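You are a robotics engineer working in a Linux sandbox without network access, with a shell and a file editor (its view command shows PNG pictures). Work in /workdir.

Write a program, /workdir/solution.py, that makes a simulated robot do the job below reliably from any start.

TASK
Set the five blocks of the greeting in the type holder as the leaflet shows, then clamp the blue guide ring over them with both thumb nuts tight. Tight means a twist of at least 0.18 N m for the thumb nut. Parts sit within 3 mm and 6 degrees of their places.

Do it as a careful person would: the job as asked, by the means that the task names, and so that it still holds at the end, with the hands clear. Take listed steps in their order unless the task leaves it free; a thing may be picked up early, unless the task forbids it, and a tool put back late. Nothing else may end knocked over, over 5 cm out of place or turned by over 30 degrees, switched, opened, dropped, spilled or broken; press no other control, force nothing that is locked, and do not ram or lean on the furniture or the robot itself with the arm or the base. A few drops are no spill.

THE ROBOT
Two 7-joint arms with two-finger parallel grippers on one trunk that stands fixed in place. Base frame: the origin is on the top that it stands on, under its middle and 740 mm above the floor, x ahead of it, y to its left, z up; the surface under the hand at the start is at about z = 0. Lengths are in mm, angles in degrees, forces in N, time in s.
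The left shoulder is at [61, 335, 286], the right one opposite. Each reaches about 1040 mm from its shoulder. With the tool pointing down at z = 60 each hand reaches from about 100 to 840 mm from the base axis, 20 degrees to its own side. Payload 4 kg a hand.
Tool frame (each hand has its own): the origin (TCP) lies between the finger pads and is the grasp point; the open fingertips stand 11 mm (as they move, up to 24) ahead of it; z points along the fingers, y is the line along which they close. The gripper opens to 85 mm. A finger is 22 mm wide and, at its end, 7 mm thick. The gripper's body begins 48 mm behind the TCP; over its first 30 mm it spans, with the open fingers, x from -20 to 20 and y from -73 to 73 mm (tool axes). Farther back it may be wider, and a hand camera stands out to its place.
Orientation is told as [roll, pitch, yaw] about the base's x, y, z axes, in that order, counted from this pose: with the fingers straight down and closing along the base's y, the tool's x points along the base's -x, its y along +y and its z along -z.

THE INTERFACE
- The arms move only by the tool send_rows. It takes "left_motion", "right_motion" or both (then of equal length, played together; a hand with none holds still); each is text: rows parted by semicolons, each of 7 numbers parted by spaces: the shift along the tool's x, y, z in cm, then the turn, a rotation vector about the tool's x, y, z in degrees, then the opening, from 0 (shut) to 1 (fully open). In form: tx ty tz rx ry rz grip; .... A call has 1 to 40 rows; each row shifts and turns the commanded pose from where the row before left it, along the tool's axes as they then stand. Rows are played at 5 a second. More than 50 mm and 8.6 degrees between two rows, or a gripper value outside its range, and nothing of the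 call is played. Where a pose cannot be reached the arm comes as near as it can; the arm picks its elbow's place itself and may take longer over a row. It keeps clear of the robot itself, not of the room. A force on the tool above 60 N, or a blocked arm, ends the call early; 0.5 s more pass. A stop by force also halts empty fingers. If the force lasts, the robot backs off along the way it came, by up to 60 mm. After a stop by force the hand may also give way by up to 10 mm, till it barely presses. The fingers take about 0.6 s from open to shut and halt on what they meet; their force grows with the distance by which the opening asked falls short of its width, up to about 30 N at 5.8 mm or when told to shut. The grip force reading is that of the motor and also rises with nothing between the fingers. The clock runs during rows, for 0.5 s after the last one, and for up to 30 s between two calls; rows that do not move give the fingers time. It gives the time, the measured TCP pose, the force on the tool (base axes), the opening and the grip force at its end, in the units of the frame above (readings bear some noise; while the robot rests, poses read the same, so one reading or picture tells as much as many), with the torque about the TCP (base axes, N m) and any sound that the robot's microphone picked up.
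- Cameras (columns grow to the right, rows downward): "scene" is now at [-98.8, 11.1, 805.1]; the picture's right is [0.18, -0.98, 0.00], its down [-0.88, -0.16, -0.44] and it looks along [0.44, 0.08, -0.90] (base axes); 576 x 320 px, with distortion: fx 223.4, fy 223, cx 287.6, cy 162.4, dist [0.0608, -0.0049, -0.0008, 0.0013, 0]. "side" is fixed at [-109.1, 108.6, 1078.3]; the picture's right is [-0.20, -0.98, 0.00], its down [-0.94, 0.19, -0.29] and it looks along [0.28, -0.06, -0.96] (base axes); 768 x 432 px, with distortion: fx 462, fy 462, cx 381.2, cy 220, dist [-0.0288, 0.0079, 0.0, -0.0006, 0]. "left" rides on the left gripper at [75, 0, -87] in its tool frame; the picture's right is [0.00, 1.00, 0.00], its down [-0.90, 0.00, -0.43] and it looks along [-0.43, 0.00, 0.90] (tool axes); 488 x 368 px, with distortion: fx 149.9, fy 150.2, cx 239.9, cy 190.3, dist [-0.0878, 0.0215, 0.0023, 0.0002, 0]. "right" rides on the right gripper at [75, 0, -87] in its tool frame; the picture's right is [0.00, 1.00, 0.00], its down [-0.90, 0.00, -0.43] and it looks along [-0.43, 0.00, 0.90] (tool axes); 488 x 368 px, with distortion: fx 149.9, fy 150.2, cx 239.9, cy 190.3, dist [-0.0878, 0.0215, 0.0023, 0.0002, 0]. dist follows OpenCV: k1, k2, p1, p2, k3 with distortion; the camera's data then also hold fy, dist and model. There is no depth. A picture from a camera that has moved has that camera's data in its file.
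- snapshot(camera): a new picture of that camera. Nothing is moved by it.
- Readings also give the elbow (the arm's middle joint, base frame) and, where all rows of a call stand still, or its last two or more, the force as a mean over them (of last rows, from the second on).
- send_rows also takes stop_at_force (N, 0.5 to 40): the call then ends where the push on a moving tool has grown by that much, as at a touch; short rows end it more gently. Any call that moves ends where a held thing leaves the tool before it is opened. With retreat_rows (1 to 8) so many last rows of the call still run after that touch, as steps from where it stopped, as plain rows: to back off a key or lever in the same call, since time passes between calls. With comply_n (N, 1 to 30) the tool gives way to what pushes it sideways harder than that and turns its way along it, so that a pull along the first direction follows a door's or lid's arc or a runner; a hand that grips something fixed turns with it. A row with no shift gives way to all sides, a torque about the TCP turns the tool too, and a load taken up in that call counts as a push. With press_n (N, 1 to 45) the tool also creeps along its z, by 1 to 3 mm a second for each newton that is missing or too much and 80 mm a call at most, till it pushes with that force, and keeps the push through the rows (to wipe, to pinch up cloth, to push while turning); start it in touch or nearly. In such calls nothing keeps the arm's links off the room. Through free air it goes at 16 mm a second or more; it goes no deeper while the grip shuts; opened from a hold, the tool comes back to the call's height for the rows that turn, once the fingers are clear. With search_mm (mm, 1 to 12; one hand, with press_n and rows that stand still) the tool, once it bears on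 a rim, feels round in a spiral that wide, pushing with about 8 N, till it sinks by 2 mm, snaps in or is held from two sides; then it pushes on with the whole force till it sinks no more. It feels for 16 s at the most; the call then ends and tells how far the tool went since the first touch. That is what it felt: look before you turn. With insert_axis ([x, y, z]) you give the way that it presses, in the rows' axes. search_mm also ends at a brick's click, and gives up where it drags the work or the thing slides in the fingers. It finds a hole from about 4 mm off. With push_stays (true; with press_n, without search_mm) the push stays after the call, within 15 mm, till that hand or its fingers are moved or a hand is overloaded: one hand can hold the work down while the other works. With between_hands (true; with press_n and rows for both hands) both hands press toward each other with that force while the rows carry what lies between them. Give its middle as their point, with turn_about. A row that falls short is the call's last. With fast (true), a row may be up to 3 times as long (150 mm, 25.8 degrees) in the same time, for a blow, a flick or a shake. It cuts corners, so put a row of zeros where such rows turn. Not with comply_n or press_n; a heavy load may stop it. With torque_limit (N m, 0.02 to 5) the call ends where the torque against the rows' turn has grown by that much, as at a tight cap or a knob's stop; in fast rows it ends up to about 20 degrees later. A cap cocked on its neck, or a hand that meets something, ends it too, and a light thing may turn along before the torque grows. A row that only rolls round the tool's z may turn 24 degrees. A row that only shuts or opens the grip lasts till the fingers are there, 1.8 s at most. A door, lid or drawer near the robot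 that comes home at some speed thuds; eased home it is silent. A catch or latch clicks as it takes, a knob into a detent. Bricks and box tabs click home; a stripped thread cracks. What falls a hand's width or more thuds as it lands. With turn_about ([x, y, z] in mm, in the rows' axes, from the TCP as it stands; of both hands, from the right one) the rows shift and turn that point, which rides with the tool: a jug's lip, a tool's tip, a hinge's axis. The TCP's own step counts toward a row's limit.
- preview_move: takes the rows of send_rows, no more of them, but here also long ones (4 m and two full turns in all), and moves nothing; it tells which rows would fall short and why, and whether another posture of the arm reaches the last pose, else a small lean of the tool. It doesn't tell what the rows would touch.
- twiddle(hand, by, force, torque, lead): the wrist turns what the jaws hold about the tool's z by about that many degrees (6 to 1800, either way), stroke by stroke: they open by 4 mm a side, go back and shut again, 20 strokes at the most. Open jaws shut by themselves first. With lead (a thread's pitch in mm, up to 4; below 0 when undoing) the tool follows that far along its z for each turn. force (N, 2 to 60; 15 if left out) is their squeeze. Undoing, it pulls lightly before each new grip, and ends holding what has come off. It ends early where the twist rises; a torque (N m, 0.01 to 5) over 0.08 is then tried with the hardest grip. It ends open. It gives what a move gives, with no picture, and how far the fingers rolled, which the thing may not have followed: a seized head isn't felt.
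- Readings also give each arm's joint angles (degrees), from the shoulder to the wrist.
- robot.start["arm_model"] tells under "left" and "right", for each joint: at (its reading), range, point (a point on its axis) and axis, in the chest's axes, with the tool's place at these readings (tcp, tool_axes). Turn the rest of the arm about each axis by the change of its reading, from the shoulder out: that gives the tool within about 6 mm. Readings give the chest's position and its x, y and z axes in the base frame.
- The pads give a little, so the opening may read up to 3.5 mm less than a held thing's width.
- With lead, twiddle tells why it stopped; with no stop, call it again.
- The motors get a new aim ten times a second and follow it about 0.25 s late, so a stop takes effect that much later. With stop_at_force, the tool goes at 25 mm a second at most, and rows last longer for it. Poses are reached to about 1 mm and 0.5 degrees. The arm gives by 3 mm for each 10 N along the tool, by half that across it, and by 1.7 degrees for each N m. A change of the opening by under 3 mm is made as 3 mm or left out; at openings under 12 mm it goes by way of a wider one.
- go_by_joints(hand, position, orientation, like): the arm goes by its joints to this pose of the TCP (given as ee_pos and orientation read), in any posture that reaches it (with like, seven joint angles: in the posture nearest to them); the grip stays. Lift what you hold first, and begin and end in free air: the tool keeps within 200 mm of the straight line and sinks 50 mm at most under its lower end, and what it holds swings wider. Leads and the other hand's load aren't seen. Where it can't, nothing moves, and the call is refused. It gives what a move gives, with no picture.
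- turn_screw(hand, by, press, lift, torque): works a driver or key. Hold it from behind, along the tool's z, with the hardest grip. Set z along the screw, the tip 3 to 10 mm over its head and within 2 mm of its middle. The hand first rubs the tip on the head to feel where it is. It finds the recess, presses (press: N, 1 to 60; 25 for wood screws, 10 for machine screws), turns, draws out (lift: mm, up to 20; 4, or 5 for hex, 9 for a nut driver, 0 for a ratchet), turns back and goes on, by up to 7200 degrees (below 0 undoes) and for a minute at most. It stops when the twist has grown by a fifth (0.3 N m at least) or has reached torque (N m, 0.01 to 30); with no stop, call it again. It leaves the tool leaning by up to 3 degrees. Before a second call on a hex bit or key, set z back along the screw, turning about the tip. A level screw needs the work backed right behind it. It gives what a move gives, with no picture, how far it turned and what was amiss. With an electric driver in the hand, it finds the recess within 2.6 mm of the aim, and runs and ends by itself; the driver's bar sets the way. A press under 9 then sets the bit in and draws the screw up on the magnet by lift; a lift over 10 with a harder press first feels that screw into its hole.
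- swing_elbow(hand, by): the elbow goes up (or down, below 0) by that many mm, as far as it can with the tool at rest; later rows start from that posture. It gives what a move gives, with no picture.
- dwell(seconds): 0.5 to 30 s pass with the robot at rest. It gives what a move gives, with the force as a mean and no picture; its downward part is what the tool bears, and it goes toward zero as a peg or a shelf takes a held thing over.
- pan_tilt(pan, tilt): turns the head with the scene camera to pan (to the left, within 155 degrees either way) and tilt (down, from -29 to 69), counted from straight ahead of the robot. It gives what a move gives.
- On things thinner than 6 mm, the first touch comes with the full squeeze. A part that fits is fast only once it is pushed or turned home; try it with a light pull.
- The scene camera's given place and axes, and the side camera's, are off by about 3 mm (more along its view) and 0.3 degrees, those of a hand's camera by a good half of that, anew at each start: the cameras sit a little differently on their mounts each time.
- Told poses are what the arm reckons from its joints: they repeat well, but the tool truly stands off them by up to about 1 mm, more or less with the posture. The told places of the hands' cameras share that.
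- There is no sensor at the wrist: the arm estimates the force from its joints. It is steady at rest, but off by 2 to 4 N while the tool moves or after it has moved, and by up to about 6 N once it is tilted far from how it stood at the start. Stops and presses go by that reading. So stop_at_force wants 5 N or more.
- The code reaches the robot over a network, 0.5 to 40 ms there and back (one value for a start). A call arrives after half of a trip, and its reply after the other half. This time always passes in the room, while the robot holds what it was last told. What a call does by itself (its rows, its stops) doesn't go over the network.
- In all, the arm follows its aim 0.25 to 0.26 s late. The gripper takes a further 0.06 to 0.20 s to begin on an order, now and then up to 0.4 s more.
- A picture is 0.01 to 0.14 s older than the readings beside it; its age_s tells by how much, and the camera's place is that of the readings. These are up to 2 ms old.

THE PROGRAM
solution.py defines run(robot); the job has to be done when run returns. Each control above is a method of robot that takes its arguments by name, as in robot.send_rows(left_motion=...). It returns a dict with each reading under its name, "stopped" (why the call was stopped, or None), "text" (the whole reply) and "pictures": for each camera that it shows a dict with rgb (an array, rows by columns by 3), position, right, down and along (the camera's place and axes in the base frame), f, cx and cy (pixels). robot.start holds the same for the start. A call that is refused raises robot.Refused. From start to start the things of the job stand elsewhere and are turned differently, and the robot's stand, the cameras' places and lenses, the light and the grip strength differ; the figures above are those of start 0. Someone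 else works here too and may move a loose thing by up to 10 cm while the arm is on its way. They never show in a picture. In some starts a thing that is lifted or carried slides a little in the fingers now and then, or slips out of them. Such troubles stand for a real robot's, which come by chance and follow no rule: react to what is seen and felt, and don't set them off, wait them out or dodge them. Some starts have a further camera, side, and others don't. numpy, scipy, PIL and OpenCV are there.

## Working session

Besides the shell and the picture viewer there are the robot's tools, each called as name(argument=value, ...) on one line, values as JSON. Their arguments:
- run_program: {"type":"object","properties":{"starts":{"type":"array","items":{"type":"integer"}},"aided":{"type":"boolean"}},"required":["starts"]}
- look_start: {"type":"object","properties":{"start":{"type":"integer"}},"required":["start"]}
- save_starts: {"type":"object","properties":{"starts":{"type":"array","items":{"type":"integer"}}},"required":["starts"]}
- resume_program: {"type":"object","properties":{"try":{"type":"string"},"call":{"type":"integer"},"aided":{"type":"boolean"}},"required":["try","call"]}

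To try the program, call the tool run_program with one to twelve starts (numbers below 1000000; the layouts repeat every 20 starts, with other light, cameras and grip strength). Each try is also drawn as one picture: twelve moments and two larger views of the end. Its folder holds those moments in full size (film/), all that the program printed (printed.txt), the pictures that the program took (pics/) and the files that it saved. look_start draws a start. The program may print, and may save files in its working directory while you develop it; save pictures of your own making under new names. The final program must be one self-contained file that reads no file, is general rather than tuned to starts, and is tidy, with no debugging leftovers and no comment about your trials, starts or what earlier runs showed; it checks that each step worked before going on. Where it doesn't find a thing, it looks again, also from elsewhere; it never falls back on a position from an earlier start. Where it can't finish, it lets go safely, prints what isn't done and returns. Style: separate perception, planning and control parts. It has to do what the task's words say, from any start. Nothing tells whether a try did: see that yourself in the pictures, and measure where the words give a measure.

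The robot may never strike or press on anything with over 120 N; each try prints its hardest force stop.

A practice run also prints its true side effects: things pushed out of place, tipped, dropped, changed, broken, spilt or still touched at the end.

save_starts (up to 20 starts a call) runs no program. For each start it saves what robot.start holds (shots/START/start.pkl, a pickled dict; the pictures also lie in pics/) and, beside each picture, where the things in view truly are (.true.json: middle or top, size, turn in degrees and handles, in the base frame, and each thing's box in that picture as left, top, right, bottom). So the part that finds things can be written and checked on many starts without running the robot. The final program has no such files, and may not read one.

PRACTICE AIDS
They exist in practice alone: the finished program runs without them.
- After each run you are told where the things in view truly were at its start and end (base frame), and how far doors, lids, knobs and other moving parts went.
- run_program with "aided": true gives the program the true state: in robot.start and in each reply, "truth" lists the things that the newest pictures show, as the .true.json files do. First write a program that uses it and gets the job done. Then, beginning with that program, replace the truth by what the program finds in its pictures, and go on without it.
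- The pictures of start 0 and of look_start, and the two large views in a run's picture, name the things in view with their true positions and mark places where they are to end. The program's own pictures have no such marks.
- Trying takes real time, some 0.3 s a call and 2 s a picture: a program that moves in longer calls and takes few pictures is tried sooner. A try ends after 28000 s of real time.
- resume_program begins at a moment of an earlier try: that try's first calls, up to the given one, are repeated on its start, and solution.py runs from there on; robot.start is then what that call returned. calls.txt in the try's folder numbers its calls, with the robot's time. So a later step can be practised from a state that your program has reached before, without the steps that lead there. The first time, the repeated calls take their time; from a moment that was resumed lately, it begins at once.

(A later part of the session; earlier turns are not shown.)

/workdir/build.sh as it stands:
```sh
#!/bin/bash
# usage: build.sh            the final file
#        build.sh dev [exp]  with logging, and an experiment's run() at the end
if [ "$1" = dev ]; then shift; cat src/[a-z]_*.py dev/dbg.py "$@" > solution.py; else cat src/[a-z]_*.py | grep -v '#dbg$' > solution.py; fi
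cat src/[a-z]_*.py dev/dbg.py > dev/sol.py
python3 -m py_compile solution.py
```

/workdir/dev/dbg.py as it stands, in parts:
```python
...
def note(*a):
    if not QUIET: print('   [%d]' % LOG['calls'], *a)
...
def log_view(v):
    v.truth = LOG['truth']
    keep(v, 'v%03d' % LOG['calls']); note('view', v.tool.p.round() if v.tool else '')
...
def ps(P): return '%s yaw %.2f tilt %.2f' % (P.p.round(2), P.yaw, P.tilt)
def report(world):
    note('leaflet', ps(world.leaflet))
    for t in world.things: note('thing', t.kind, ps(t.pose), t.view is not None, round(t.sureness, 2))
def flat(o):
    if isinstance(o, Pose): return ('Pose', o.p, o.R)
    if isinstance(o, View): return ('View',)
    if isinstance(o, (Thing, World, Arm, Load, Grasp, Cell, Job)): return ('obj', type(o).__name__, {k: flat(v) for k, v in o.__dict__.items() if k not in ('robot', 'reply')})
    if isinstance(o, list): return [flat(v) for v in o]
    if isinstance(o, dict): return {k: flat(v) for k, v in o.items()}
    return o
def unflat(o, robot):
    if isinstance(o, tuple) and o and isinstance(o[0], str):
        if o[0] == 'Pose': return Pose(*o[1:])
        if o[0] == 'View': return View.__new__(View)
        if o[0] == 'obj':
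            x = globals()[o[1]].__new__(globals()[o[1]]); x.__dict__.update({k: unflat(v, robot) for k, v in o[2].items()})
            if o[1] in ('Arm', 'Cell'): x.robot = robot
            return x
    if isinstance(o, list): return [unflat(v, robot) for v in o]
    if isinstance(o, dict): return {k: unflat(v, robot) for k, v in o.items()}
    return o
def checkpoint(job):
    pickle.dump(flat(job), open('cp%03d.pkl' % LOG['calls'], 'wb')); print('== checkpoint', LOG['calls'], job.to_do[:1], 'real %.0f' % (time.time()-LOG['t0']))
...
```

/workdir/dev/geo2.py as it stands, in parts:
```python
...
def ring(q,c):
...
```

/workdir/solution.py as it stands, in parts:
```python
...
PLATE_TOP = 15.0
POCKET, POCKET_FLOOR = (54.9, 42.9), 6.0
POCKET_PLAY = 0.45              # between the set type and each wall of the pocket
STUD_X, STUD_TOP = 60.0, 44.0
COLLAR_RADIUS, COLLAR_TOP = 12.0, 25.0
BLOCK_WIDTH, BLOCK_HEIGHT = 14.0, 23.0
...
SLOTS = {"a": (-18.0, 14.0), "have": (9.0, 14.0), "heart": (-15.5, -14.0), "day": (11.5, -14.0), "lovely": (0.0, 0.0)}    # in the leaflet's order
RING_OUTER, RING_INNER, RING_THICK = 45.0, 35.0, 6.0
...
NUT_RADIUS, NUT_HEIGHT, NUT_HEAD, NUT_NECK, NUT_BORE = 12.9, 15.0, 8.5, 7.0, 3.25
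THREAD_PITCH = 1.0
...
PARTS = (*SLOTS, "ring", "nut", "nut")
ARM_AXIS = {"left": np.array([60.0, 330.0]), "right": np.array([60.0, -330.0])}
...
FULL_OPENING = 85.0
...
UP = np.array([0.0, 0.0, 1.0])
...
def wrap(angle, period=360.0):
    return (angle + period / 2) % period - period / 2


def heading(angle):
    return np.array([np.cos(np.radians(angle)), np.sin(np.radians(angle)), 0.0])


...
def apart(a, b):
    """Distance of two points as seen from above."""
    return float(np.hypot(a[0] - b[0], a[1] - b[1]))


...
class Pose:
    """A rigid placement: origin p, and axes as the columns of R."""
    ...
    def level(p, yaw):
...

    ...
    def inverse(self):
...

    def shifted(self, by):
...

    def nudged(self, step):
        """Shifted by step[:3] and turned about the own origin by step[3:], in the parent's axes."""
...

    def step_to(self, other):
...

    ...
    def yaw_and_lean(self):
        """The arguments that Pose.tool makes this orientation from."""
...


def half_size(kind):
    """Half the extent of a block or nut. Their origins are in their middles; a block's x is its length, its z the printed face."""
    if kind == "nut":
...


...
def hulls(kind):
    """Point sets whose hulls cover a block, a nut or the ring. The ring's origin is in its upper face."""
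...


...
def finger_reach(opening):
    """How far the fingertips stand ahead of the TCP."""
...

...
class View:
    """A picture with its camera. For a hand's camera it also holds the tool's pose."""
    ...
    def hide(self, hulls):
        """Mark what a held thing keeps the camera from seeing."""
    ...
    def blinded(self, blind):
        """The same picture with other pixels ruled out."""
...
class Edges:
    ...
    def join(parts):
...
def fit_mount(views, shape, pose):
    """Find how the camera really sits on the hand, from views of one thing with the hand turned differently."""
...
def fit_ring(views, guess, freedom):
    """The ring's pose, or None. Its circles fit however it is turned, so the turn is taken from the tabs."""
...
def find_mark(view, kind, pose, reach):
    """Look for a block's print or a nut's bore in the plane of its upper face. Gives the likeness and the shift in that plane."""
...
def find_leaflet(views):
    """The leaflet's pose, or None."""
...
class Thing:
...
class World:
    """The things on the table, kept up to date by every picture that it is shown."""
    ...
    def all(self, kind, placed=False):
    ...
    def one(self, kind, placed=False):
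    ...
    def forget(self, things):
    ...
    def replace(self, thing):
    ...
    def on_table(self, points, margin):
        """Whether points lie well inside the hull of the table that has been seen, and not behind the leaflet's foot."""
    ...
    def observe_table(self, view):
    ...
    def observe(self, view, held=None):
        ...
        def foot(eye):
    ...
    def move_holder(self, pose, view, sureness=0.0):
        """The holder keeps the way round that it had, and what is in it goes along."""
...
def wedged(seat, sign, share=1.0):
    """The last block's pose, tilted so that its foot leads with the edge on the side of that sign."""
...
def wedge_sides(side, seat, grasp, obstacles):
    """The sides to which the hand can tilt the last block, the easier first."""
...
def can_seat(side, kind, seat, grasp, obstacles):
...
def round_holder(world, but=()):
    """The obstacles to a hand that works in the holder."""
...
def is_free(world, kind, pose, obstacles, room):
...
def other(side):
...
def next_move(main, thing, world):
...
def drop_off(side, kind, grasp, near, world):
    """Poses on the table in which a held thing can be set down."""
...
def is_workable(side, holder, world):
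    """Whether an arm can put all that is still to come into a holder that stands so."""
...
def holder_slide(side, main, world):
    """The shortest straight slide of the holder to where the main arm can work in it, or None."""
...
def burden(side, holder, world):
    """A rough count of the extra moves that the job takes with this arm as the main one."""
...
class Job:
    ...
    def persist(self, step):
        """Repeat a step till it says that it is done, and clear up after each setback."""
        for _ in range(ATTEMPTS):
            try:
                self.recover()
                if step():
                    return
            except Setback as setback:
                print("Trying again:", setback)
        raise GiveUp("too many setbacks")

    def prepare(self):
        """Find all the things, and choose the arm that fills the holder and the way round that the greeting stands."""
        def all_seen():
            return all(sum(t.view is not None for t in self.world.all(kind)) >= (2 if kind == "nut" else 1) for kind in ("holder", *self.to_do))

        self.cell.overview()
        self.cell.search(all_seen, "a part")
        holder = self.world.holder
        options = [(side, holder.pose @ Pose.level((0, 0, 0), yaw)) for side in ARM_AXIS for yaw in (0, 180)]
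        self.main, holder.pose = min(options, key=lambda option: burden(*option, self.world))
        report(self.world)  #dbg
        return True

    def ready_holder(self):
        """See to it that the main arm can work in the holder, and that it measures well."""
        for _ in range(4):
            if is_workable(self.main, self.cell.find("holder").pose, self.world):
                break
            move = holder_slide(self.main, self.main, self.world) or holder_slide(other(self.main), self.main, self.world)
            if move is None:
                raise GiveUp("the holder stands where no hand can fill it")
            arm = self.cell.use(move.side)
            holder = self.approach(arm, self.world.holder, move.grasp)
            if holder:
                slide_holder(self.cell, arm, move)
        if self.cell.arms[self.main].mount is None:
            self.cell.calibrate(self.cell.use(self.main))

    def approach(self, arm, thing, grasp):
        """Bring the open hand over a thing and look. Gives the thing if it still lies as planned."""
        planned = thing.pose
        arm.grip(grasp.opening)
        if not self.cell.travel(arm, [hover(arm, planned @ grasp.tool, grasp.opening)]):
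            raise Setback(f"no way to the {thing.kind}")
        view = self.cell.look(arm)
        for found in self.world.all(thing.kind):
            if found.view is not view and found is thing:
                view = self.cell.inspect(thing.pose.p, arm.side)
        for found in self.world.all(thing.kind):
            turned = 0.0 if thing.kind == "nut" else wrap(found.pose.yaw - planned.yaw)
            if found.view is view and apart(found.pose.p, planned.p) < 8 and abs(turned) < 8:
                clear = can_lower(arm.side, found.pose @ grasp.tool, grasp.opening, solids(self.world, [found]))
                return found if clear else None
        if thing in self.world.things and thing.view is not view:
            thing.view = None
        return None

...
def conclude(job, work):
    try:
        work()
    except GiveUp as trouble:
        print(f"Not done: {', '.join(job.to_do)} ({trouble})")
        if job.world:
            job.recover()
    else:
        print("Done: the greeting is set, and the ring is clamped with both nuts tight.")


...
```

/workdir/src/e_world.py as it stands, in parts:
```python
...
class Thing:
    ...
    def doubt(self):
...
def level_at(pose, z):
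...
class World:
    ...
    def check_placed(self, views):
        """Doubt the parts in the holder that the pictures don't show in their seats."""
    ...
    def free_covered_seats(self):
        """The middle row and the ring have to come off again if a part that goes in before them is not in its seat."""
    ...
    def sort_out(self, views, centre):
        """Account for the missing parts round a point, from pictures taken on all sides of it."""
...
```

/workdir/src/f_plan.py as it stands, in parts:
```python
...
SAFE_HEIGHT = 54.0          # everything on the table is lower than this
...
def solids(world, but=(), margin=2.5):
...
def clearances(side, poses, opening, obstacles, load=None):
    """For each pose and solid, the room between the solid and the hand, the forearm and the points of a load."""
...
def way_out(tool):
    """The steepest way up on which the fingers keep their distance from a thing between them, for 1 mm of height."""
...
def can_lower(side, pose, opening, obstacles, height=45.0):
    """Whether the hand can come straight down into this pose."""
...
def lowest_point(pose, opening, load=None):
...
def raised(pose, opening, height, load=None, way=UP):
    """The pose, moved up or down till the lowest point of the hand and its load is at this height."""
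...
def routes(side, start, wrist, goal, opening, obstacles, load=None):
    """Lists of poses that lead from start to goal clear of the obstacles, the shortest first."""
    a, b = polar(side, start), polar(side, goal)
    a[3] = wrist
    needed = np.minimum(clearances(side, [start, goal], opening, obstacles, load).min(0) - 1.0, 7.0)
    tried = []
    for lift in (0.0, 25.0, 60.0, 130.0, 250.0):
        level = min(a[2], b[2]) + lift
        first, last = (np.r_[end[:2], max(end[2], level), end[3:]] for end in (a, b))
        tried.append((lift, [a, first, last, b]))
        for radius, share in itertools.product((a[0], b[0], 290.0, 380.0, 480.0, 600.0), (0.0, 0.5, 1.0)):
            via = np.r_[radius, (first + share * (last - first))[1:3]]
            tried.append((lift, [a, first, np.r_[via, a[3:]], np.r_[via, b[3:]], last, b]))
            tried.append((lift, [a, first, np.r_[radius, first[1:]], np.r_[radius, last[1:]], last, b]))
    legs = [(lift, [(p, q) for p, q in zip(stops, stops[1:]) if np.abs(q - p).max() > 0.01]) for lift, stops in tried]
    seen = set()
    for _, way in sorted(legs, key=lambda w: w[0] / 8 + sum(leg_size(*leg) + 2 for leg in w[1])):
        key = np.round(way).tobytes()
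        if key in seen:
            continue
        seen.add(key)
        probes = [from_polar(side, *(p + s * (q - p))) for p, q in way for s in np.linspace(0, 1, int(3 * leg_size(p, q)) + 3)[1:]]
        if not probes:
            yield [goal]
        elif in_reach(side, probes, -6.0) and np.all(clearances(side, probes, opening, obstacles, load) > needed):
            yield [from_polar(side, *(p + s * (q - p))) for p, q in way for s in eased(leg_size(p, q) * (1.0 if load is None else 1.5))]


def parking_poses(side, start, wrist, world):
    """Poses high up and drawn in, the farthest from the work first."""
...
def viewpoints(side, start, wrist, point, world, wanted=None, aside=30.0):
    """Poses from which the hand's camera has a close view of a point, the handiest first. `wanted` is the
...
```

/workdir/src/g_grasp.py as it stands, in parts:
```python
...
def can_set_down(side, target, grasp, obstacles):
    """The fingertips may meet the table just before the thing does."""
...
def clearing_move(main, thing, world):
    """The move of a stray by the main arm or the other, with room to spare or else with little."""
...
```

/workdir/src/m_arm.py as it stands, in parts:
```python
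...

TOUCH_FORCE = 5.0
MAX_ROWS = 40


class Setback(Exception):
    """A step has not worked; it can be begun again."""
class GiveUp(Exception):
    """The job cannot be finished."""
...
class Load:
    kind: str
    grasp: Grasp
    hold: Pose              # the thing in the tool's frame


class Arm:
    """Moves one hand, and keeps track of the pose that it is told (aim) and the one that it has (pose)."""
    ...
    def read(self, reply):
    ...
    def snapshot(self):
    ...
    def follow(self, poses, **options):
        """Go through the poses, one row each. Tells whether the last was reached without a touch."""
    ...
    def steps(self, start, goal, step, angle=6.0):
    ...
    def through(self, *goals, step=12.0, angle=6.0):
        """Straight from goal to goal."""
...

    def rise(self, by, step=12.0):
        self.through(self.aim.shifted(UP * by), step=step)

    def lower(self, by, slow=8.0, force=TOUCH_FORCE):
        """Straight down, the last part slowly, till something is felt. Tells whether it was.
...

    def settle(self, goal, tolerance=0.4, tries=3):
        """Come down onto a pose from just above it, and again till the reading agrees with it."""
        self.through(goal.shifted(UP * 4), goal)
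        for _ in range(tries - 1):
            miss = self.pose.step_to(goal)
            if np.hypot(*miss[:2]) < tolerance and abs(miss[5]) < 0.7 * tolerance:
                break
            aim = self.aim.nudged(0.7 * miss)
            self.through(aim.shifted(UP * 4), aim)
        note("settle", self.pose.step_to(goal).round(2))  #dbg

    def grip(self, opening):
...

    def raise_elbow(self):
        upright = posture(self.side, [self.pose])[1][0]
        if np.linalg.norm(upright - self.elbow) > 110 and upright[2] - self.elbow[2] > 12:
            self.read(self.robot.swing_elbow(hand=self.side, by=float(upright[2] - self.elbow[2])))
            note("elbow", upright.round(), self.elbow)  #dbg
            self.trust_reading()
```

```bash
cd /workdir && python3 - <<'E'
p='src/f_plan.py'; s=open(p).read()
s=s.replace('''    needed = np.minimum(clearances(side, [start, goal], opening, obstacles, load).min(0) - 1.0, 7.0)
''','''    at_ends = clearances(side, [start, goal], opening, obstacles, load)
    if at_ends[1].min() < -2.0:
        return
    needed = np.minimum(at_ends.min(0) - 1.0, 7.0)
''')
open(p,'w').write(s)

p='src/m_arm.py'; s=open(p).read()
s=s.replace('''    hold: Pose              # the thing in the tool's frame
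''','''    hold: Pose              # the thing in the tool's frame
    astray: bool
''')
old=s[s.index("    def rise(self"):s.index("    def settle(")]
new='''    def lower(self, by, slow=8.0, force=TOUCH_FORCE, step=1.5, way=UP):
        """Straight down, the last part slowly, till something is felt. Tells whether it was.
        The force reading is coarse, so only a stop that comes again at the same height counts."""
        goal, last = self.aim.shifted(-way * by), np.inf
        while self.aim.p[2] > goal.p[2] + 0.3:
            brake = goal.shifted(way * min(slow, self.aim.p[2] - goal.p[2]))
            poses = self.steps(self.aim, brake, 5.0) + self.steps(brake, goal, step)
            if self.follow(poses, stop_at_force=force):
                return False
            if last - self.pose.p[2] < 0.8:
                return True
            last = self.pose.p[2]
        return True

'''
s=s.replace(old,new)
s=s.replace('''    def raise_elbow(self):''','''    def twiddle(self, by):
        """Turn what is between the fingers along its thread. Gives the twist that stopped that, or zero."""
        self.read(self.robot.twiddle(hand=self.side, by=by, lead=THREAD_PITCH * float(np.sign(by)), torque=ASKED_TWIST))
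        self.aim, self.asked_opening = self.pose, self.opening
        note("twiddle", self.pose.p, self.opening, self.reply["t"], [line for line in self.reply["text"].split("\\n") if "rolled" in line or "strokes" in line])  #dbg
        slipped = re.search(r"about ([\\d.]+) N m", self.stopped)
        return ASKED_TWIST if "torque asked for" in self.stopped else float(slipped[1]) if slipped else 0.0

    def raise_elbow(self):''')
s=s.replace("TOUCH_FORCE = 5.0\n","TOUCH_FORCE = 5.0\nASKED_TWIST, TIGHT_TWIST = 0.3, 0.21        # N m\n")
open(p,'w').write(s)
E
cat > src/n_cell.py <<'E'
# ======================================================================================
# Control: both arms and the cameras
# ======================================================================================

def hover(arm, tool, opening):
    """The pose above this one at which the hand and its load pass over everything."""
    return raised(tool, opening, SAFE_HEIGHT, arm.load_points, UP if arm.load else way_out(tool))


class Cell:
    """Lets one arm work while the other is out of the way, and keeps the picture of the world fresh."""

    def __init__(self, robot):
        self.robot = robot
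        self.arms = {side: Arm(robot, side) for side in ARM_AXIS}
        self.fixed_cameras = [name for name in robot.start["pictures"] if name not in ARM_AXIS]
        self.head = robot.start["head pan, tilt"]
        self.world = None
        self.last_side = None

    def fixed_views(self):
        return [View(self.robot.snapshot(camera=name)["pictures"][name]) for name in self.fixed_cameras]

    def head_views(self):
        """Pictures of the scene camera with the head turned to both sides."""
        for pan in (self.head[0] + 30, self.head[0] - 30):
            self.robot.pan_tilt(pan=float(pan), tilt=60.0)
            yield View(self.robot.snapshot(camera="scene")["pictures"]["scene"])
        self.robot.pan_tilt(pan=float(self.head[0]), tilt=float(min(self.head[1], 68.9)))

    def find_room(self):
        views = [View(picture) for picture in self.robot.start["pictures"].values()]
        leaflet = find_leaflet(views) or find_leaflet(views + list(self.head_views()))
        if leaflet is None:
            raise GiveUp("the leaflet is not to be seen")
        self.world = World(leaflet)
        for view in views:
            self.world.observe_table(view)

    def obstacles(self, arm):
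        return solids(self.world) + self.arms[other(arm.side)].solids()

    def travel(self, arm, goals):
        """Go to the first of the poses that there is a way to."""
        return any(arm.travel(goal, self.obstacles(arm)) for goal in itertools.islice(goals, 6))

    def park(self, arm):
        if not arm.parked:
            arm.parked = self.travel(arm, parking_poses(arm.side, arm.aim, arm.wrist, self.world))

    def park_both(self):
        for side in sorted(ARM_AXIS, key=lambda side: side != self.last_side):
            self.park(self.arms[side])

    def use(self, side):
        self.park(self.arms[other(side)])
        self.last_side = side
        return self.arms[side]

    def look(self, arm):
        view = arm.snapshot()
        log_view(view)  #dbg
        if arm.load:
            view.hide([(view.tool @ arm.load.hold)(points) for points in hulls(arm.load.kind)])
        self.world.observe(view, arm.load and arm.load.kind)
        return view

    def overview(self, wide=False):
        self.park_both()
        for view in self.fixed_views() + (list(self.head_views()) if wide else []):
            self.world.observe(view)

    def inspect(self, point, side=None, wrist=None, aside=30.0):
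        """Take a close picture of a point, with the hand that is at work if that one gets there. Gives the view, or None."""
        nearest = min(ARM_AXIS, key=lambda s: abs(apart(point, ARM_AXIS[s]) - 450))
        first = self.last_side or nearest
        for name in [side] if side else (first, other(first)):
            arm = self.arms[name]
            poses = list(itertools.islice(viewpoints(name, arm.aim, arm.wrist, point, self.world, wrist, aside), 0, 40, 7))
            if not poses:
                continue
            if arm.load:
                poses = [hover(arm, pose, arm.opening) for pose in poses]
            elif arm.asked_opening < FULL_OPENING:
                arm.grip(FULL_OPENING)
            if self.travel(self.use(name), poses):
                return self.look(arm)
        return None

    def views_round(self, point, side=None, wrist=None):
        """Close pictures of a point: a steep one, and then one from each of three sides."""
        steep = self.inspect(point, side, wrist)
        if steep:
            yield steep
            arm = self.arms[self.last_side]
            wrists = (110, 0, -110) if arm.wrist > 0 else (-110, 0, 110)
            yield from filter(None, (self.inspect(point, arm.side, turned, 85.0) for turned in wrists))

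    def examine(self, point, views):
        views = list(views)
        if len(views) > 1:
            self.world.sort_out(views, point)

    def follow_hints(self, visits):
        """Look closely at the things that have only been seen from afar, the likeliest first. Yields after each."""
        world = self.world

        def hints():
            return [t for t in world.things if t.view is None and t.kind != "rest" and not t.placed]

        def dullness(hint):
            here = self.arms[self.last_side].pose.p if self.last_side else world.leaflet.p
            interest = min(hint.sureness, 1.5) + 2.5 * hint.astray + {"holder": 5.0, "ring": 1.5}.get(hint.kind, 0.0)
            return hint.visits + apart(hint.pose.p, here) / 500 + apart(hint.pose.p, world.leaflet.p) // 600 - interest

        for _ in range(30):
            hint = min((t for t in hints() if t.visits < visits), key=dullness, default=None)
            if hint is None:
                return
            note("hint", hint.kind, hint.pose.p.round(), hint.visits, round(hint.sureness, 2), hint.astray)  #dbg
            point = hint.pose.p
            views = self.views_round(point, wrist=(None, 100, -100, 0)[hint.visits % 4])
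            hint.visits += 1
            steep = next(views, None)
            if steep and hint in hints() and hint.kind != "holder" and (world.fallen or hint.visits > 2):
                self.examine(point, [steep, *views])
            yield

    def ways_to_look(self):
        """Looks from ever more places. Yields after each."""
        yield from self.follow_hints(1 if self.world.fallen else 2)
        self.overview()
        yield from self.follow_hints(3)
        if self.world.holder:
            self.examine(self.world.holder.pose.p, self.views_round(self.world.holder.pose.p))
            yield
        self.world.forget(self.world.fallen)
        self.overview(wide=True)
        yield from self.follow_hints(4)
        for depth, sign in ((90, 1), (260, -1), (430, 1)):
            for along in np.linspace(-380, 380, 5) * sign:
                point = self.world.leaflet((along, -depth, 0))
                if self.world.on_table(point, 0.0) and self.inspect(point):
                    yield
                    yield from self.follow_hints(3)

    def search(self):
        """Look till the holder and all the parts are accounted for."""
        world = self.world
        if world.missing and all(world.missing for _ in self.ways_to_look()):
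            raise GiveUp(f"not found: {', '.join(world.missing)}")
        world.forget([t for t in world.things if t.kind in PARTS and not t.placed and t.view is None])

    def calibrate(self, arm):
        """Learn how the camera sits on the hand from three views of the holder."""
        wrists = (100, 0, -100) if arm.wrist > 0 else (-100, 0, 100)
        views = list(filter(None, (self.inspect(self.world.holder.pose.p, arm.side, wrist) for wrist in wrists)))
        if len(views) > 1:
            mount, fit = fit_mount(views, holder_shape, level_at(self.world.holder.pose, 0.0))
            note("mount", mount, ps(fit.pose), round(fit.share, 2), fit.count)  #dbg
            if fit.share > 0.65 and np.abs(mount[:3]).max() < 7:
                arm.mount = mount
                self.world.move_holder(fit.pose, views[-1])
                return
        raise Setback("the holder could not be measured")


E
cat > src/o_skills.py <<'E'
# ======================================================================================
# Control: taking things and setting them down
# ======================================================================================

RING_IN_HAND = np.array([3.0, 3.0, 3.0, 3.0, 3.0, 3.0])


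def lift_clear(arm):
    rise = hover(arm, arm.aim, arm.opening).p - arm.aim.p
    if rise[2] > 0.5:
        slow = arm.aim.shifted(rise * min(10.0 / rise[2], 1.0))
        arm.follow(arm.steps(arm.aim, slow, 4.0) + arm.steps(slow, arm.aim.shifted(rise), 12.0))


def measure_load(arm, view, limit):
    """Where a picture shows the held thing in the hand; None unless that is within a limit of where it should be."""
    kind, expected = arm.load.kind, view.tool @ arm.load.hold
    if kind == "ring":
        pose = fit_ring([view.blinded(0)], expected, RING_IN_HAND)
    else:
        likeness, shift = find_mark(view, kind, expected, 8.0)
        note("likeness", round(likeness, 2))  #dbg
        pose = expected @ Pose(shift) if likeness > 0.5 else None
    note("in hand", kind, pose and arm.load.hold.step_to(view.tool.inverse() @ pose).round(2))  #dbg
    if pose is None or np.linalg.norm(expected.step_to(pose) / [1, 1, 1, 2, 2, 2]) > limit:
        return None
    return view.tool.inverse() @ pose


def check_hold(arm, view):
    """Gives the load's pose in the hand. One that has slid has to be set down and taken anew."""
    hold = measure_load(arm, view, 2.2 if arm.load.kind == "ring" else 1.2)
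    if hold is None:
        raise Setback(f"the {arm.load.kind} has slid in the fingers")
    return hold


def check_grip(arm):
    if arm.opening < arm.load.grasp.width - 3.0:
        raise Setback(f"the {arm.load.kind} has left the fingers")


def take(arm, thing, grasp):
    """From above a thing, go down and grip it."""
    tool = thing.pose @ grasp.tool
    way = way_out(tool)
    arm.through(hover(arm, tool, grasp.opening))
    if arm.lower(arm.aim.p[2] - tool.p[2], 12.0 * thing.astray, way=way) and arm.pose.p[2] > tool.p[2] + 1.5:
        raise Setback(f"the fingers met something over the {thing.kind}")
    if abs(arm.pose.p[2] - tool.p[2]) > 0.6:
        arm.through(arm.aim.shifted(way * 4), arm.aim.shifted(way * 0.7 * (tool.p[2] - arm.pose.p[2])))
    arm.grip(0.0)
    note("grip", thing.kind, arm.opening, tool.step_to(arm.pose).round(1))  #dbg
    if not -2.5 < arm.opening - grasp.width < 1.2:
        arm.grip(grasp.opening)
        raise Setback(f"the grip on the {thing.kind} is not as wide as it should be")
    hold = grasp.tool.inverse()
    hold.p[::2] = arm.pose.inverse()(thing.pose.p)[::2]
    arm.load = Load(thing.kind, grasp, hold, thing.astray)


def release(arm):
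    """Open the fingers and go up. Gives the pose in which the thing was let go."""
    pose = arm.pose @ arm.load.hold
    arm.grip(arm.load.grasp.release)
    arm.load = None
    lift_clear(arm)
    return pose


def set_down(cell, arm, planned=()):
    """Put the held thing on the table, in the first pose, planned or near by, that can be reached and is seen to be free."""
    load, world = arm.load, cell.world
    near = planned[0].p if planned else arm.pose.p
    for target in itertools.islice(itertools.chain(planned, drop_off(arm.side, load.kind, load.grasp, near, world)), 24):
        tool = target @ load.hold.inverse()

        def has_room():
            return is_free(world, load.kind, target, solids(world), 4.0) and can_set_down(arm.side, target, load.grasp, solids(world))

        if has_room() and cell.travel(arm, [hover(arm, tool, arm.opening)]) and cell.look(arm) and has_room():
            arm.lower(arm.aim.p[2] - tool.p[2] + 3.0, 14.0)
            note("set down", load.kind, (arm.pose.p[2] - tool.p[2]).round(1))  #dbg
            pose = release(arm)
            world.things.append(Thing(load.kind, pose if load.astray else level_at(pose, target.p[2]), astray=load.astray))
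            return
    raise Setback(f"no place to set the {load.kind} down")


def slide_holder(cell, arm, move):
    take(arm, move.thing, move.grasp)
    arm.through(move.target @ move.grasp.tool, step=4.0, angle=1.5)
    lag = arm.aim.step_to(arm.pose)
    arm.through(arm.aim.nudged(lag * [1, 1, 0, 0, 0, 1]))
    cell.world.move_holder(level_at(release(arm), 0.0), None)


# ======================================================================================
# Control: putting things into their seats
# ======================================================================================

PUSH = 1.3                  # how far the hand is sent past a wall, to bring a block against it
PECKS = [radius * heading(angle) for radius, angles in ((0.0, [0]), (0.6, (0, 180, 90, 270)), (1.2, range(45, 405, 45)), (1.8, range(0, 360, 40)))
         for angle in angles]


def bring_to_holder(cell, arm, seat):
    """Carry the load over its seat, and measure it and the holder in one picture. The seat is in the holder's frame."""
    world, load = cell.world, arm.load
    for _ in range(3):
        before = world.holder.pose
        tool = before @ seat @ load.hold.inverse()
        ahead = tool.R[:, 0] * [-1, -1, 0]
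        if not cell.travel(arm, (hover(arm, tool, arm.opening).shifted(ahead * by) for by in (35.0, 15.0, 0.0))):
            raise Setback("no way to the holder")
        view = cell.look(arm)
        check_grip(arm)
        load.hold = check_hold(arm, view)
        if world.holder.view is not view:
            cell.inspect(world.holder.pose.p, arm.side)
        if world.holder.view is None:
            break
        if apart(before.p, world.holder.pose.p) < 8 and abs(wrap(before.yaw - world.holder.pose.yaw)) < 5:
            if can_seat(arm.side, load.kind, world.holder.pose @ seat, load.grasp, round_holder(world)):
                return
            break
    raise Setback("the holder is not where it can be filled")


def line_up(arm, tool, tolerance):
    """Bring the hand exactly to a pose just above the holder, and see that its load has stayed put."""
    arm.settle(tool, tolerance)
    view = arm.snapshot()
    log_view(view)  #dbg
    check_hold(arm, view)


class Slot:
    """Tool poses that put the held block at a shift from its slot, with its foot at a height."""

    def __init__(self, arm, holder):
        self.arm, self.hold = arm, arm.load.hold
        self.origin = holder @ Pose((*SLOTS[arm.load.kind], BLOCK_HEIGHT / 2))

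    def block(self, x, y, height):
        return self.origin @ Pose((x, y, height))

    def __call__(self, x, y, height):
        return self.block(x, y, height) @ self.hold.inverse()

    @property
    def place(self):
        """The held block's shift, and the height of its foot."""
        return self.origin.inverse()((self.arm.pose @ self.hold).p)

    def shift(self, x, y, z=0.0):
        return self.arm.aim.shifted(self.origin.R @ [x, y, z])

    def lower_to(self, height, slow=8.0, step=1.5):
        self.arm.lower(self.place[2] - height, slow, step=step)
        note("height", self.place.round(1))  #dbg
        return self.place[2]


def seat_outer_block(arm, slot, alone):
    """A block of the top or bottom row goes in with room to spare, and is then pushed into its corner.
    The second of a row comes ever nearer to its neighbour, till it gets past the pocket's rim."""
    out_x, out_y = np.sign(SLOTS[arm.load.kind])
    x, y = out_x * (-2.0 if alone else 1.5), -2.0 * out_y
    arm.through(slot(x, y, SAFE_HEIGHT))
    line_up(arm, slot(x, y, POCKET_FLOOR + BLOCK_HEIGHT + 3), 0.8)
    if not alone:
        if slot.lower_to(PLATE_TOP + 5, 0.0) > PLATE_TOP + 8:
            raise Setback("a block caught on its neighbour")
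        for nearer in (0.2, -0.35, -0.9, -1.45):
            arm.settle(slot(out_x * nearer, y, PLATE_TOP + 2.5), 0.3)
            if slot.lower_to(PLATE_TOP - 4, step=0.7) < PLATE_TOP - 2.5:
                break
        else:
            raise Setback("a block finds no room beside its neighbour")
    if slot.lower_to(POCKET_FLOOR - 2.5, 6.0) > POCKET_FLOOR + 3.5:
        raise Setback("a block caught on the pocket's rim")
    push = POCKET_PLAY + PUSH
    arm.through(slot.shift(0, 0, 1.0), slot.shift((out_x * push - x) * alone, out_y * push - y, 1.0), step=1.0)
    note("pushed", slot.place.round(1), arm.reply[arm.side + "_wrist_force"])  #dbg
    release(arm)


def seat_last_block(cell, arm, slot):
    """The middle row fills the gap: it is worked in edge first, and let go when it is in the pocket."""
    tops, spare = POCKET_FLOOR + BLOCK_HEIGHT, 3.0
    sign = wedge_sides(arm.side, slot.block(0, 0, POCKET_FLOOR), arm.load.grasp, round_holder(cell.world))[0]

    def tilted(y, height, share=1.0):
        return wedged(slot.block(0, sign * y, height), sign, share) @ slot.hold.inverse()

    arm.through(slot(0, 0, SAFE_HEIGHT), tilted(POCKET_PLAY - spare, tops + 12), angle=4.0)
    line_up(arm, tilted(POCKET_PLAY - spare, tops + 3), 0.6)
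    start = arm.pose.p[2]
    felt = arm.lower(8.5)
    depth = start - arm.pose.p[2] - 3
    note("wedge", felt, round(depth, 1))  #dbg
    if depth < 0.5:
        raise Setback("the last block finds no gap")
    offset = tilted(POCKET_PLAY - spare, tops - depth).step_to(arm.aim)
    height = tops - depth + (0.8 if felt else 3.0)
    arm.through(*(tilted(y, height).nudged(offset) for y in (POCKET_PLAY - spare, POCKET_PLAY + 1.0)), step=1.0)
    arm.follow([tilted(POCKET_PLAY + 1.0, height, share).nudged(offset) for share in np.linspace(0.9, 0, 10)])
    note("upright", slot.place.round(1), arm.reply[arm.side + "_wrist_force"])  #dbg
    if slot.lower_to(tops - 7) > tops - 5:
        raise Setback("the last block caught on its neighbours")
    above = slot.shift(0, -sign * (POCKET_PLAY + 1.0), PLATE_TOP + 1.5 - slot.place[2])
    for x in (0.0, 0.6, -0.6, 1.2, -1.2, 0.3, -0.3, 1.8, -1.8):
        start = above.shifted(slot.origin.R[:, 0] * x)
        arm.through(start.shifted(UP * 4), start, step=3.0)
        if slot.lower_to(PLATE_TOP - 2.2) < PLATE_TOP - 1.3:
            release(arm)
            return
    raise Setback("the last block caught on the pocket's rim")


def feel_top(arm, point):
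    """Press with shut fingers on a face that should be at this point. Gives how much higher it is."""
    yaw = arm.aim.yaw_and_lean()[0]
    arm.grip(0.0)
    start = max(point[2] + 13, SAFE_HEIGHT - 12)
    arm.through(Pose.tool((*point[:2], start + finger_reach(0.0)), yaw))
    arm.lower(start - point[2] + 2.5, 15.0, 8.0)
    excess = arm.pose.p[2] - finger_reach(0.0) - point[2]
    note("pressed", round(excess, 1))  #dbg
    lift_clear(arm)
    return excess


def peck(arm, tool, above, depth, needed):
    """Come down over a seat at one small shift after another, till the load goes on by `needed`. Tells whether it did."""
    arm.through(hover(arm, tool, arm.opening))
    line_up(arm, tool.shifted(UP * above), 0.35)
    centre = arm.aim
    for count, shift in enumerate(PECKS):
        if count:
            start = centre.shifted(tool.R @ shift * [1, 1, 0])
            arm.through(arm.aim.shifted(UP * (centre.p[2] + 3 - arm.aim.p[2])), start.shifted(UP * 3), start, step=4.0)
        arm.lower(depth, depth)
        note("peck", shift[:2].round(1), tool.step_to(arm.pose).round(1))  #dbg
        if centre.p[2] - arm.pose.p[2] > needed:
            return True
    return False


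def seat_ring(arm, target):
    tool = target @ arm.load.hold.inverse()
    above = STUD_TOP - COLLAR_TOP + 2.5
    if not peck(arm, tool, above, above + 2.0, 8.0):
        raise Setback("the ring does not go onto the studs")
    for shift in PECKS[1:10]:
        if arm.pose.p[2] - tool.p[2] < 2.2:
            release(arm)
            return
        arm.through(tool.shifted(UP * 7 + tool.R @ shift * [1, 1, 0]), step=3.0)
        arm.lower(9.0)
        note("wiggle", shift[:2].round(1), tool.step_to(arm.pose).round(1))  #dbg
    raise Setback("the ring does not go down over the blocks")


def screw_on(arm, target):
    """Put the nut on its stud, and turn it down till the twist has twice shown that it is tight."""
    load, tool = arm.load, target @ arm.load.hold.inverse()
    above = STUD_TOP - COLLAR_TOP - RING_THICK + 2.5
    if not peck(arm, tool, above, above, 7.0):
        raise Setback("the nut does not go onto its stud")
    arm.load, tight = None, []
    while sum(tight) < 2 and len(tight) < 10 and arm.pose.p[2] > tool.p[2] - 2.0:
        tight.append(arm.twiddle(120 if tight and tight[-1] else 1800) >= TIGHT_TWIST)
    if any(tight) and arm.pose.p[2] < tool.p[2] + 3.5:
        arm.grip(2 * NUT_RADIUS + 13)
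        lift_clear(arm)
        return
    for _ in range(6):
        arm.twiddle(-1800)
        if arm.opening < load.grasp.width + 1.2:
            arm.load, arm.asked_opening = load, 0.0
            raise Setback("the nut does not come tight")
    raise GiveUp("a nut neither comes tight nor off again")


E
cat > src/z_job.py <<'E'
# ======================================================================================
# The job
# ======================================================================================

PATIENCE = 24               # steps in a row that may go by without one more part in its seat


class Job:
    """Takes one step after another, each chosen by what is known at the time."""

    def __init__(self, robot):
        self.cell = Cell(robot)
        self.troubles = (Setback, robot.Refused)
        self.main = None            # the side of the arm that fills the holder
        self.checked = True         # whether the holder has been looked into since a hand was last busy with a part

    @property
    def world(self):
        return self.cell.world

    @property
    def to_do(self):
        return self.world.to_do if self.world else PARTS

    def run(self):
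        self.cell.find_room()
        self.work()

    def work(self):
        fewest, idle = len(PARTS), 0
        while idle < PATIENCE:
            checkpoint(self)  #dbg
            try:
                self.recover()
                if self.checked and not self.to_do:
                    return
                self.step()
            except self.troubles as trouble:
                print("Trying again:", trouble)
            idle += 1
            if len(self.to_do) < fewest:
                fewest, idle, self.world.shunned = len(self.to_do), 0, []
        raise GiveUp("too many setbacks")

    def step(self):
        if self.main is None:
            return self.prepare()
        self.cell.search()
        self.world.free_covered_seats()
        strays = [thing for thing in self.world.things if thing.astray]
        if strays:
            return self.clear(max(strays, key=lambda thing: thing.pose(np.vstack(hulls(thing.kind)))[:, 2].max() + (thing.kind == "lovely")))
        if not self.checked:
            return self.check_holder()
        if not is_workable(self.main, self.world.holder.pose, self.world):
            return self.shift_holder()
        if self.cell.arms[self.main].mount is None:
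            return self.cell.calibrate(self.cell.use(self.main))
        return self.deliver(self.to_do[0])

    def prepare(self):
        """Find all the things, and choose the arm that fills the holder and the way round that the greeting stands."""
        self.cell.overview()
        self.cell.search()
        holder = self.world.holder
        options = [(side, holder.pose @ Pose.level((0, 0, 0), yaw)) for side in ARM_AXIS for yaw in (0, 180)]
        self.main, holder.pose = min(options, key=lambda option: burden(*option, self.world))
        report(self.world)  #dbg

    def check_holder(self):
        """See that all that has been put into the holder sits right. Under a tight nut nothing can move."""
        if len(self.to_do) < len(PARTS) and not self.world.is_clamped:
            views = list(itertools.islice(self.cell.views_round(self.world.holder.pose.p), 2))
            if self.world.holder.view not in views:
                raise Setback("the holder could not be looked into")
            self.world.check_placed(views)
        self.checked = not self.world.fallen

    def shift_holder(self):
        move = holder_slide(self.main, self.main, self.world) or holder_slide(other(self.main), self.main, self.world)
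        if move is None:
            raise GiveUp("the holder stands where no hand can fill it")
        arm = self.cell.use(move.side)
        if self.approach(arm, move):
            self.checked = False
            slide_holder(self.cell, arm, move)

    def clear(self, stray):
        move = clearing_move(self.main, stray, self.world)
        if move is None:
            stray.doubt()
            self.world.shunned = []
            raise Setback(f"no hand can take the {stray.kind} as it lies")
        self.carry_out(move)

    def deliver(self, kind):
        moves = list(filter(None, (next_move(self.main, thing, self.world) for thing in self.world.all(kind))))
        if moves:
            self.carry_out(max(moves, key=lambda move: move.final))
        else:
            self.world.one(kind).astray = True

    def approach(self, arm, move):
        """Bring the open hand over a thing and look. Gives the thing if it still lies as planned."""
        thing, grasp, planned = move.thing, move.grasp, move.thing.pose
        arm.grip(grasp.opening)
        if not self.cell.travel(arm, [hover(arm, planned @ grasp.tool, grasp.opening)]):
            self.world.shunned.append(planned @ grasp.tool)
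            raise Setback(f"no way to the {thing.kind}")
        if thing.astray:
            return thing
        view = self.cell.look(arm)
        if thing in self.world.things and thing.view is not view:
            view = self.cell.inspect(planned.p, arm.side)
        for found in self.world.all(thing.kind):
            turned = 0.0 if thing.kind == "nut" else wrap(found.pose.yaw - planned.yaw)
            if view and found.view is view and apart(found.pose.p, planned.p) < 8 and abs(turned) < 8:
                ignored = [found] + [t for t in self.world.things if t.placed and thing.kind == "holder"]
                return found if can_lower(arm.side, found.pose @ grasp.tool, grasp.opening, solids(self.world, ignored, 1.5)) else None
        if thing.view is not view:
            thing.view = None
        return None

    def carry_out(self, move):
        note("move", move.thing.kind, move.side, move.final, move.thing.astray, move.grasp.turns_left, "from", ps(move.thing.pose), "to", ps(move.target), "tool", ps(move.thing.pose @ move.grasp.tool), move.grasp.width)  #dbg
        seat = self.world.holder.pose.inverse() @ move.target
        arm = self.cell.use(move.side)
        thing = self.approach(arm, move)
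        if thing is None:
            return
        self.pick_up(arm, thing, move)
        if not move.final:
            return set_down(self.cell, arm, [move.target])
        bring_to_holder(self.cell, arm, seat)
        self.seat(arm, thing.kind, self.world.holder.pose @ seat)

    def pick_up(self, arm, thing, move):
        if move.final or thing.astray:
            self.checked = False
        try:
            take(arm, thing, move.grasp)
        except Setback:
            self.world.shunned.append(thing.pose @ move.grasp.tool)
            thing.doubt()
            raise
        self.world.forget([thing])
        for stray in self.world.things:
            if stray.astray:
                stray.doubt()
        if move.final:
            arm.load.hold = measure_load(arm, arm.snapshot(), 3.0) or arm.load.hold
        lift_clear(arm)
        check_grip(arm)

    def seat(self, arm, kind, target):
        """Put the held part into its seat. The last block is pressed home, and a nut has to be felt right down on the ring."""
        thing = Thing(kind, target, placed=True)
        if kind == "nut":
            screw_on(arm, target)
        elif kind == "ring":
            seat_ring(arm, target)
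        elif kind == "lovely":
            seat_last_block(self.cell, arm, Slot(arm, self.world.holder.pose))
        else:
            alone = not any(self.world.one(name, placed=True) for name, (_, y) in SLOTS.items() if y == SLOTS[kind][1])
            seat_outer_block(arm, Slot(arm, self.world.holder.pose), alone)
        self.world.things.append(thing)
        if kind in ("lovely", "nut") and feel_top(arm, target(UP * half_size(kind)[2])) > 2.5:
            thing.doubt()
            if kind == "nut":
                raise GiveUp("a nut is stuck on its stud")

    def recover(self):
        """Bring the hands up clear and empty. What has slipped out of one is looked for where it fell."""
        for arm in self.cell.arms.values():
            if arm.load and arm.load.kind == "holder":
                self.world.move_holder(level_at(release(arm), 0.0), None)
            if arm.load:
                arm.grip(0.0)
                if arm.opening < 4.0:
                    self.world.things.append(Thing(arm.load.kind, level_at(arm.pose @ arm.load.hold, 8.0), astray=True))
                    arm.load, self.checked = None, False
            lift_clear(arm)
            if arm.load:
                set_down(self.cell, arm)

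    def wind_up(self):
        """End with the hands empty and out of the way. With no better place, a load is let go on what is under it."""
        for in_place in (False, False, True) if self.world else ():
            try:
                for arm in self.cell.arms.values():
                    if arm.load and in_place:
                        arm.lower(lowest_point(arm.aim, arm.opening, arm.load_points) + 3.0, 50.0)
                        release(arm)
                self.recover()
                self.cell.park_both()
                return
            except self.troubles as trouble:
                print("While clearing up:", trouble)


def conclude(job, work):
    try:
        work()
        outcome = "Done: the greeting is set, and the ring is clamped with both nuts tight."
    except GiveUp as reason:
        outcome = f"Not done: {', '.join(job.to_do)} ({reason})."
    job.wind_up()
    print(outcome)


def run(robot):
    job = Job(robot)
    conclude(job, job.run)


E
sed -i "s/if k not in ('robot', 'reply')/if k not in ('robot', 'reply', 'troubles')/; s/if o\[1\] in ('Arm', 'Cell'): x.robot = robot/if o[1] in ('Arm', 'Cell'): x.robot = robot\n            if o[1] == 'Job': x.troubles = (Setback, robot.Refused)/" dev/dbg.py
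./build.sh dev && python3 -m pyflakes solution.py 2>/dev/null | head; time python3 dev/t7.py
```

```text
 0 right [(1.1, 'r'), (1.1, 'r'), (8.3, 'l'), (9.3, 'l')] t0.9 | a | have R(r,0,w36) | heart | day | lovely | ring | nut | nut
 1 left [(1.3, 'l'), (1.3, 'l'), (2.8, 'r'), (3.8, 'r')] t0.9 | a | have R(l,12,w36) | heart | day | lovely | ring | nut | nut
 2 left [(0.1, 'l'), (0.1, 'l'), (5.2, 'r'), (6.2, 'r')] t0.8 | a | have | heart | day | lovely | ring | nut | nut
 3 right [(3.5, 'r'), (4.5, 'r'), (5.5, 'l'), (6.5, 'l')] t0.8 | a | have R(r,12,w36) | heart R(r,12,w14) | day R(r,12,w31) | lovely | ring | nut | nut
 4 left [(1.8, 'l'), (1.8, 'l'), (21.4, 'r'), (21.4, 'r')] t0.8 | a | have | heart | day | lovely | ring | nut | nut R(l,12,w25)
 5 left [(1.3, 'l'), (1.3, 'l'), (9.9, 'r'), (9.9, 'r')] t0.9 | a | have | heart | day | lovely | ring | nut R(l,12,w25) | nut
 6 left [(1.1, 'l'), (1.1, 'l'), (2.4, 'r'), (3.4, 'r')] t0.9 | a | have | heart | day | lovely R(l,12,w14) | ring | nut | nut
 7 left [(0.6, 'l'), (0.6, 'l'), (19.8, 'r'), (19.8, 'r')] t0.8 | a | have | heart | day | lovely | ring lean12 | nut | nut
 8 right [(3.1, 'r'), (3.1, 'r'), (6.3, 'l'), (6.3, 'l')] t0.8 | a R(r,24,w14) | have | heart R(r,24,w14) | day | lovely | ring | nut | nut
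 9 right [(5.7, 'r'), (5.7, 'r'), (9.6, 'l'), (10.6, 'l')] t0.9 | a R(l,0,w14) | have | heart R(r,24,w23) | day | lovely R(r,12,w54) | ring | nut | nut
10 left [(1.3, 'l'), (2.3, 'l'), (15.5, 'r'), (15.5, 'r')] t1.0 | a | have | heart | day | lovely | ring | nut R(l,12,w25) | nut
11 left [(2.3, 'l'), (2.3, 'l'), (11.7, 'r'), (11.7, 'r')] t0.7 | a | have | heart | day | lovely | ring | nut R(l,11,w25) | nut R(l,24,w25)
12 left [(2.5, 'l'), (2.5, 'l'), (7.5, 'r'), (7.5, 'r')] t0.8 | a | have | heart | day | lovely R(l,12,w54) | ring | nut R(l,24,w25) | nut
13 right [(0.2, 'r'), (0.2, 'r'), (1.4, 'l'), (1.4, 'l')] t0.9 | a | have | heart | day | lovely | ring | nut | nut
14 right [(5.0, 'r'), (6.0, 'r'), (15.6, 'l'), (15.6, 'l')] t1.0 | a R(r,24,w14) | have R(r,12,w36) | heart | day R(r,12,w31) | lovely | ring | nut R(r,24,w25) | nut
15 left [(1.3, 'l'), (1.3, 'l'), (3.8, 'r'), (4.8, 'r')] t0.9 | a R(l,12,w18) | have | heart | day | lovely | ring | nut | nut
16 left [(9.7, 'l'), (9.7, 'l'), (15.2, 'r'), (15.2, 'r')] t1.0 SLIDE l [ 50.  42. -20.] t0.9 | a | have | heart | day | lovely | ring | nut | nut
17 left [(0.4, 'l'), (0.4, 'l'), (20.2, 'r'), (20.2, 'r')] t0.9 | a | have | heart | day | lovely | ring | nut | nut
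18 left [(0.4, 'l'), (1.4, 'l'), (8.6, 'r'), (8.6, 'r')] t0.9 | a | have | heart | day | lovely | ring | nut | nut
19 right [(6.8, 'r'), (6.8, 'r'), (15.0, 'l'), (15.0, 'l')] t1.1 | a R(r,12,w14) | have R(r,36,w14) | heart | day R(l,0,w14) | lovely R(r,12,w54) | ring | nut | nut
real	0m25.369s
user	0m25.248s
sys	0m0.260s
```

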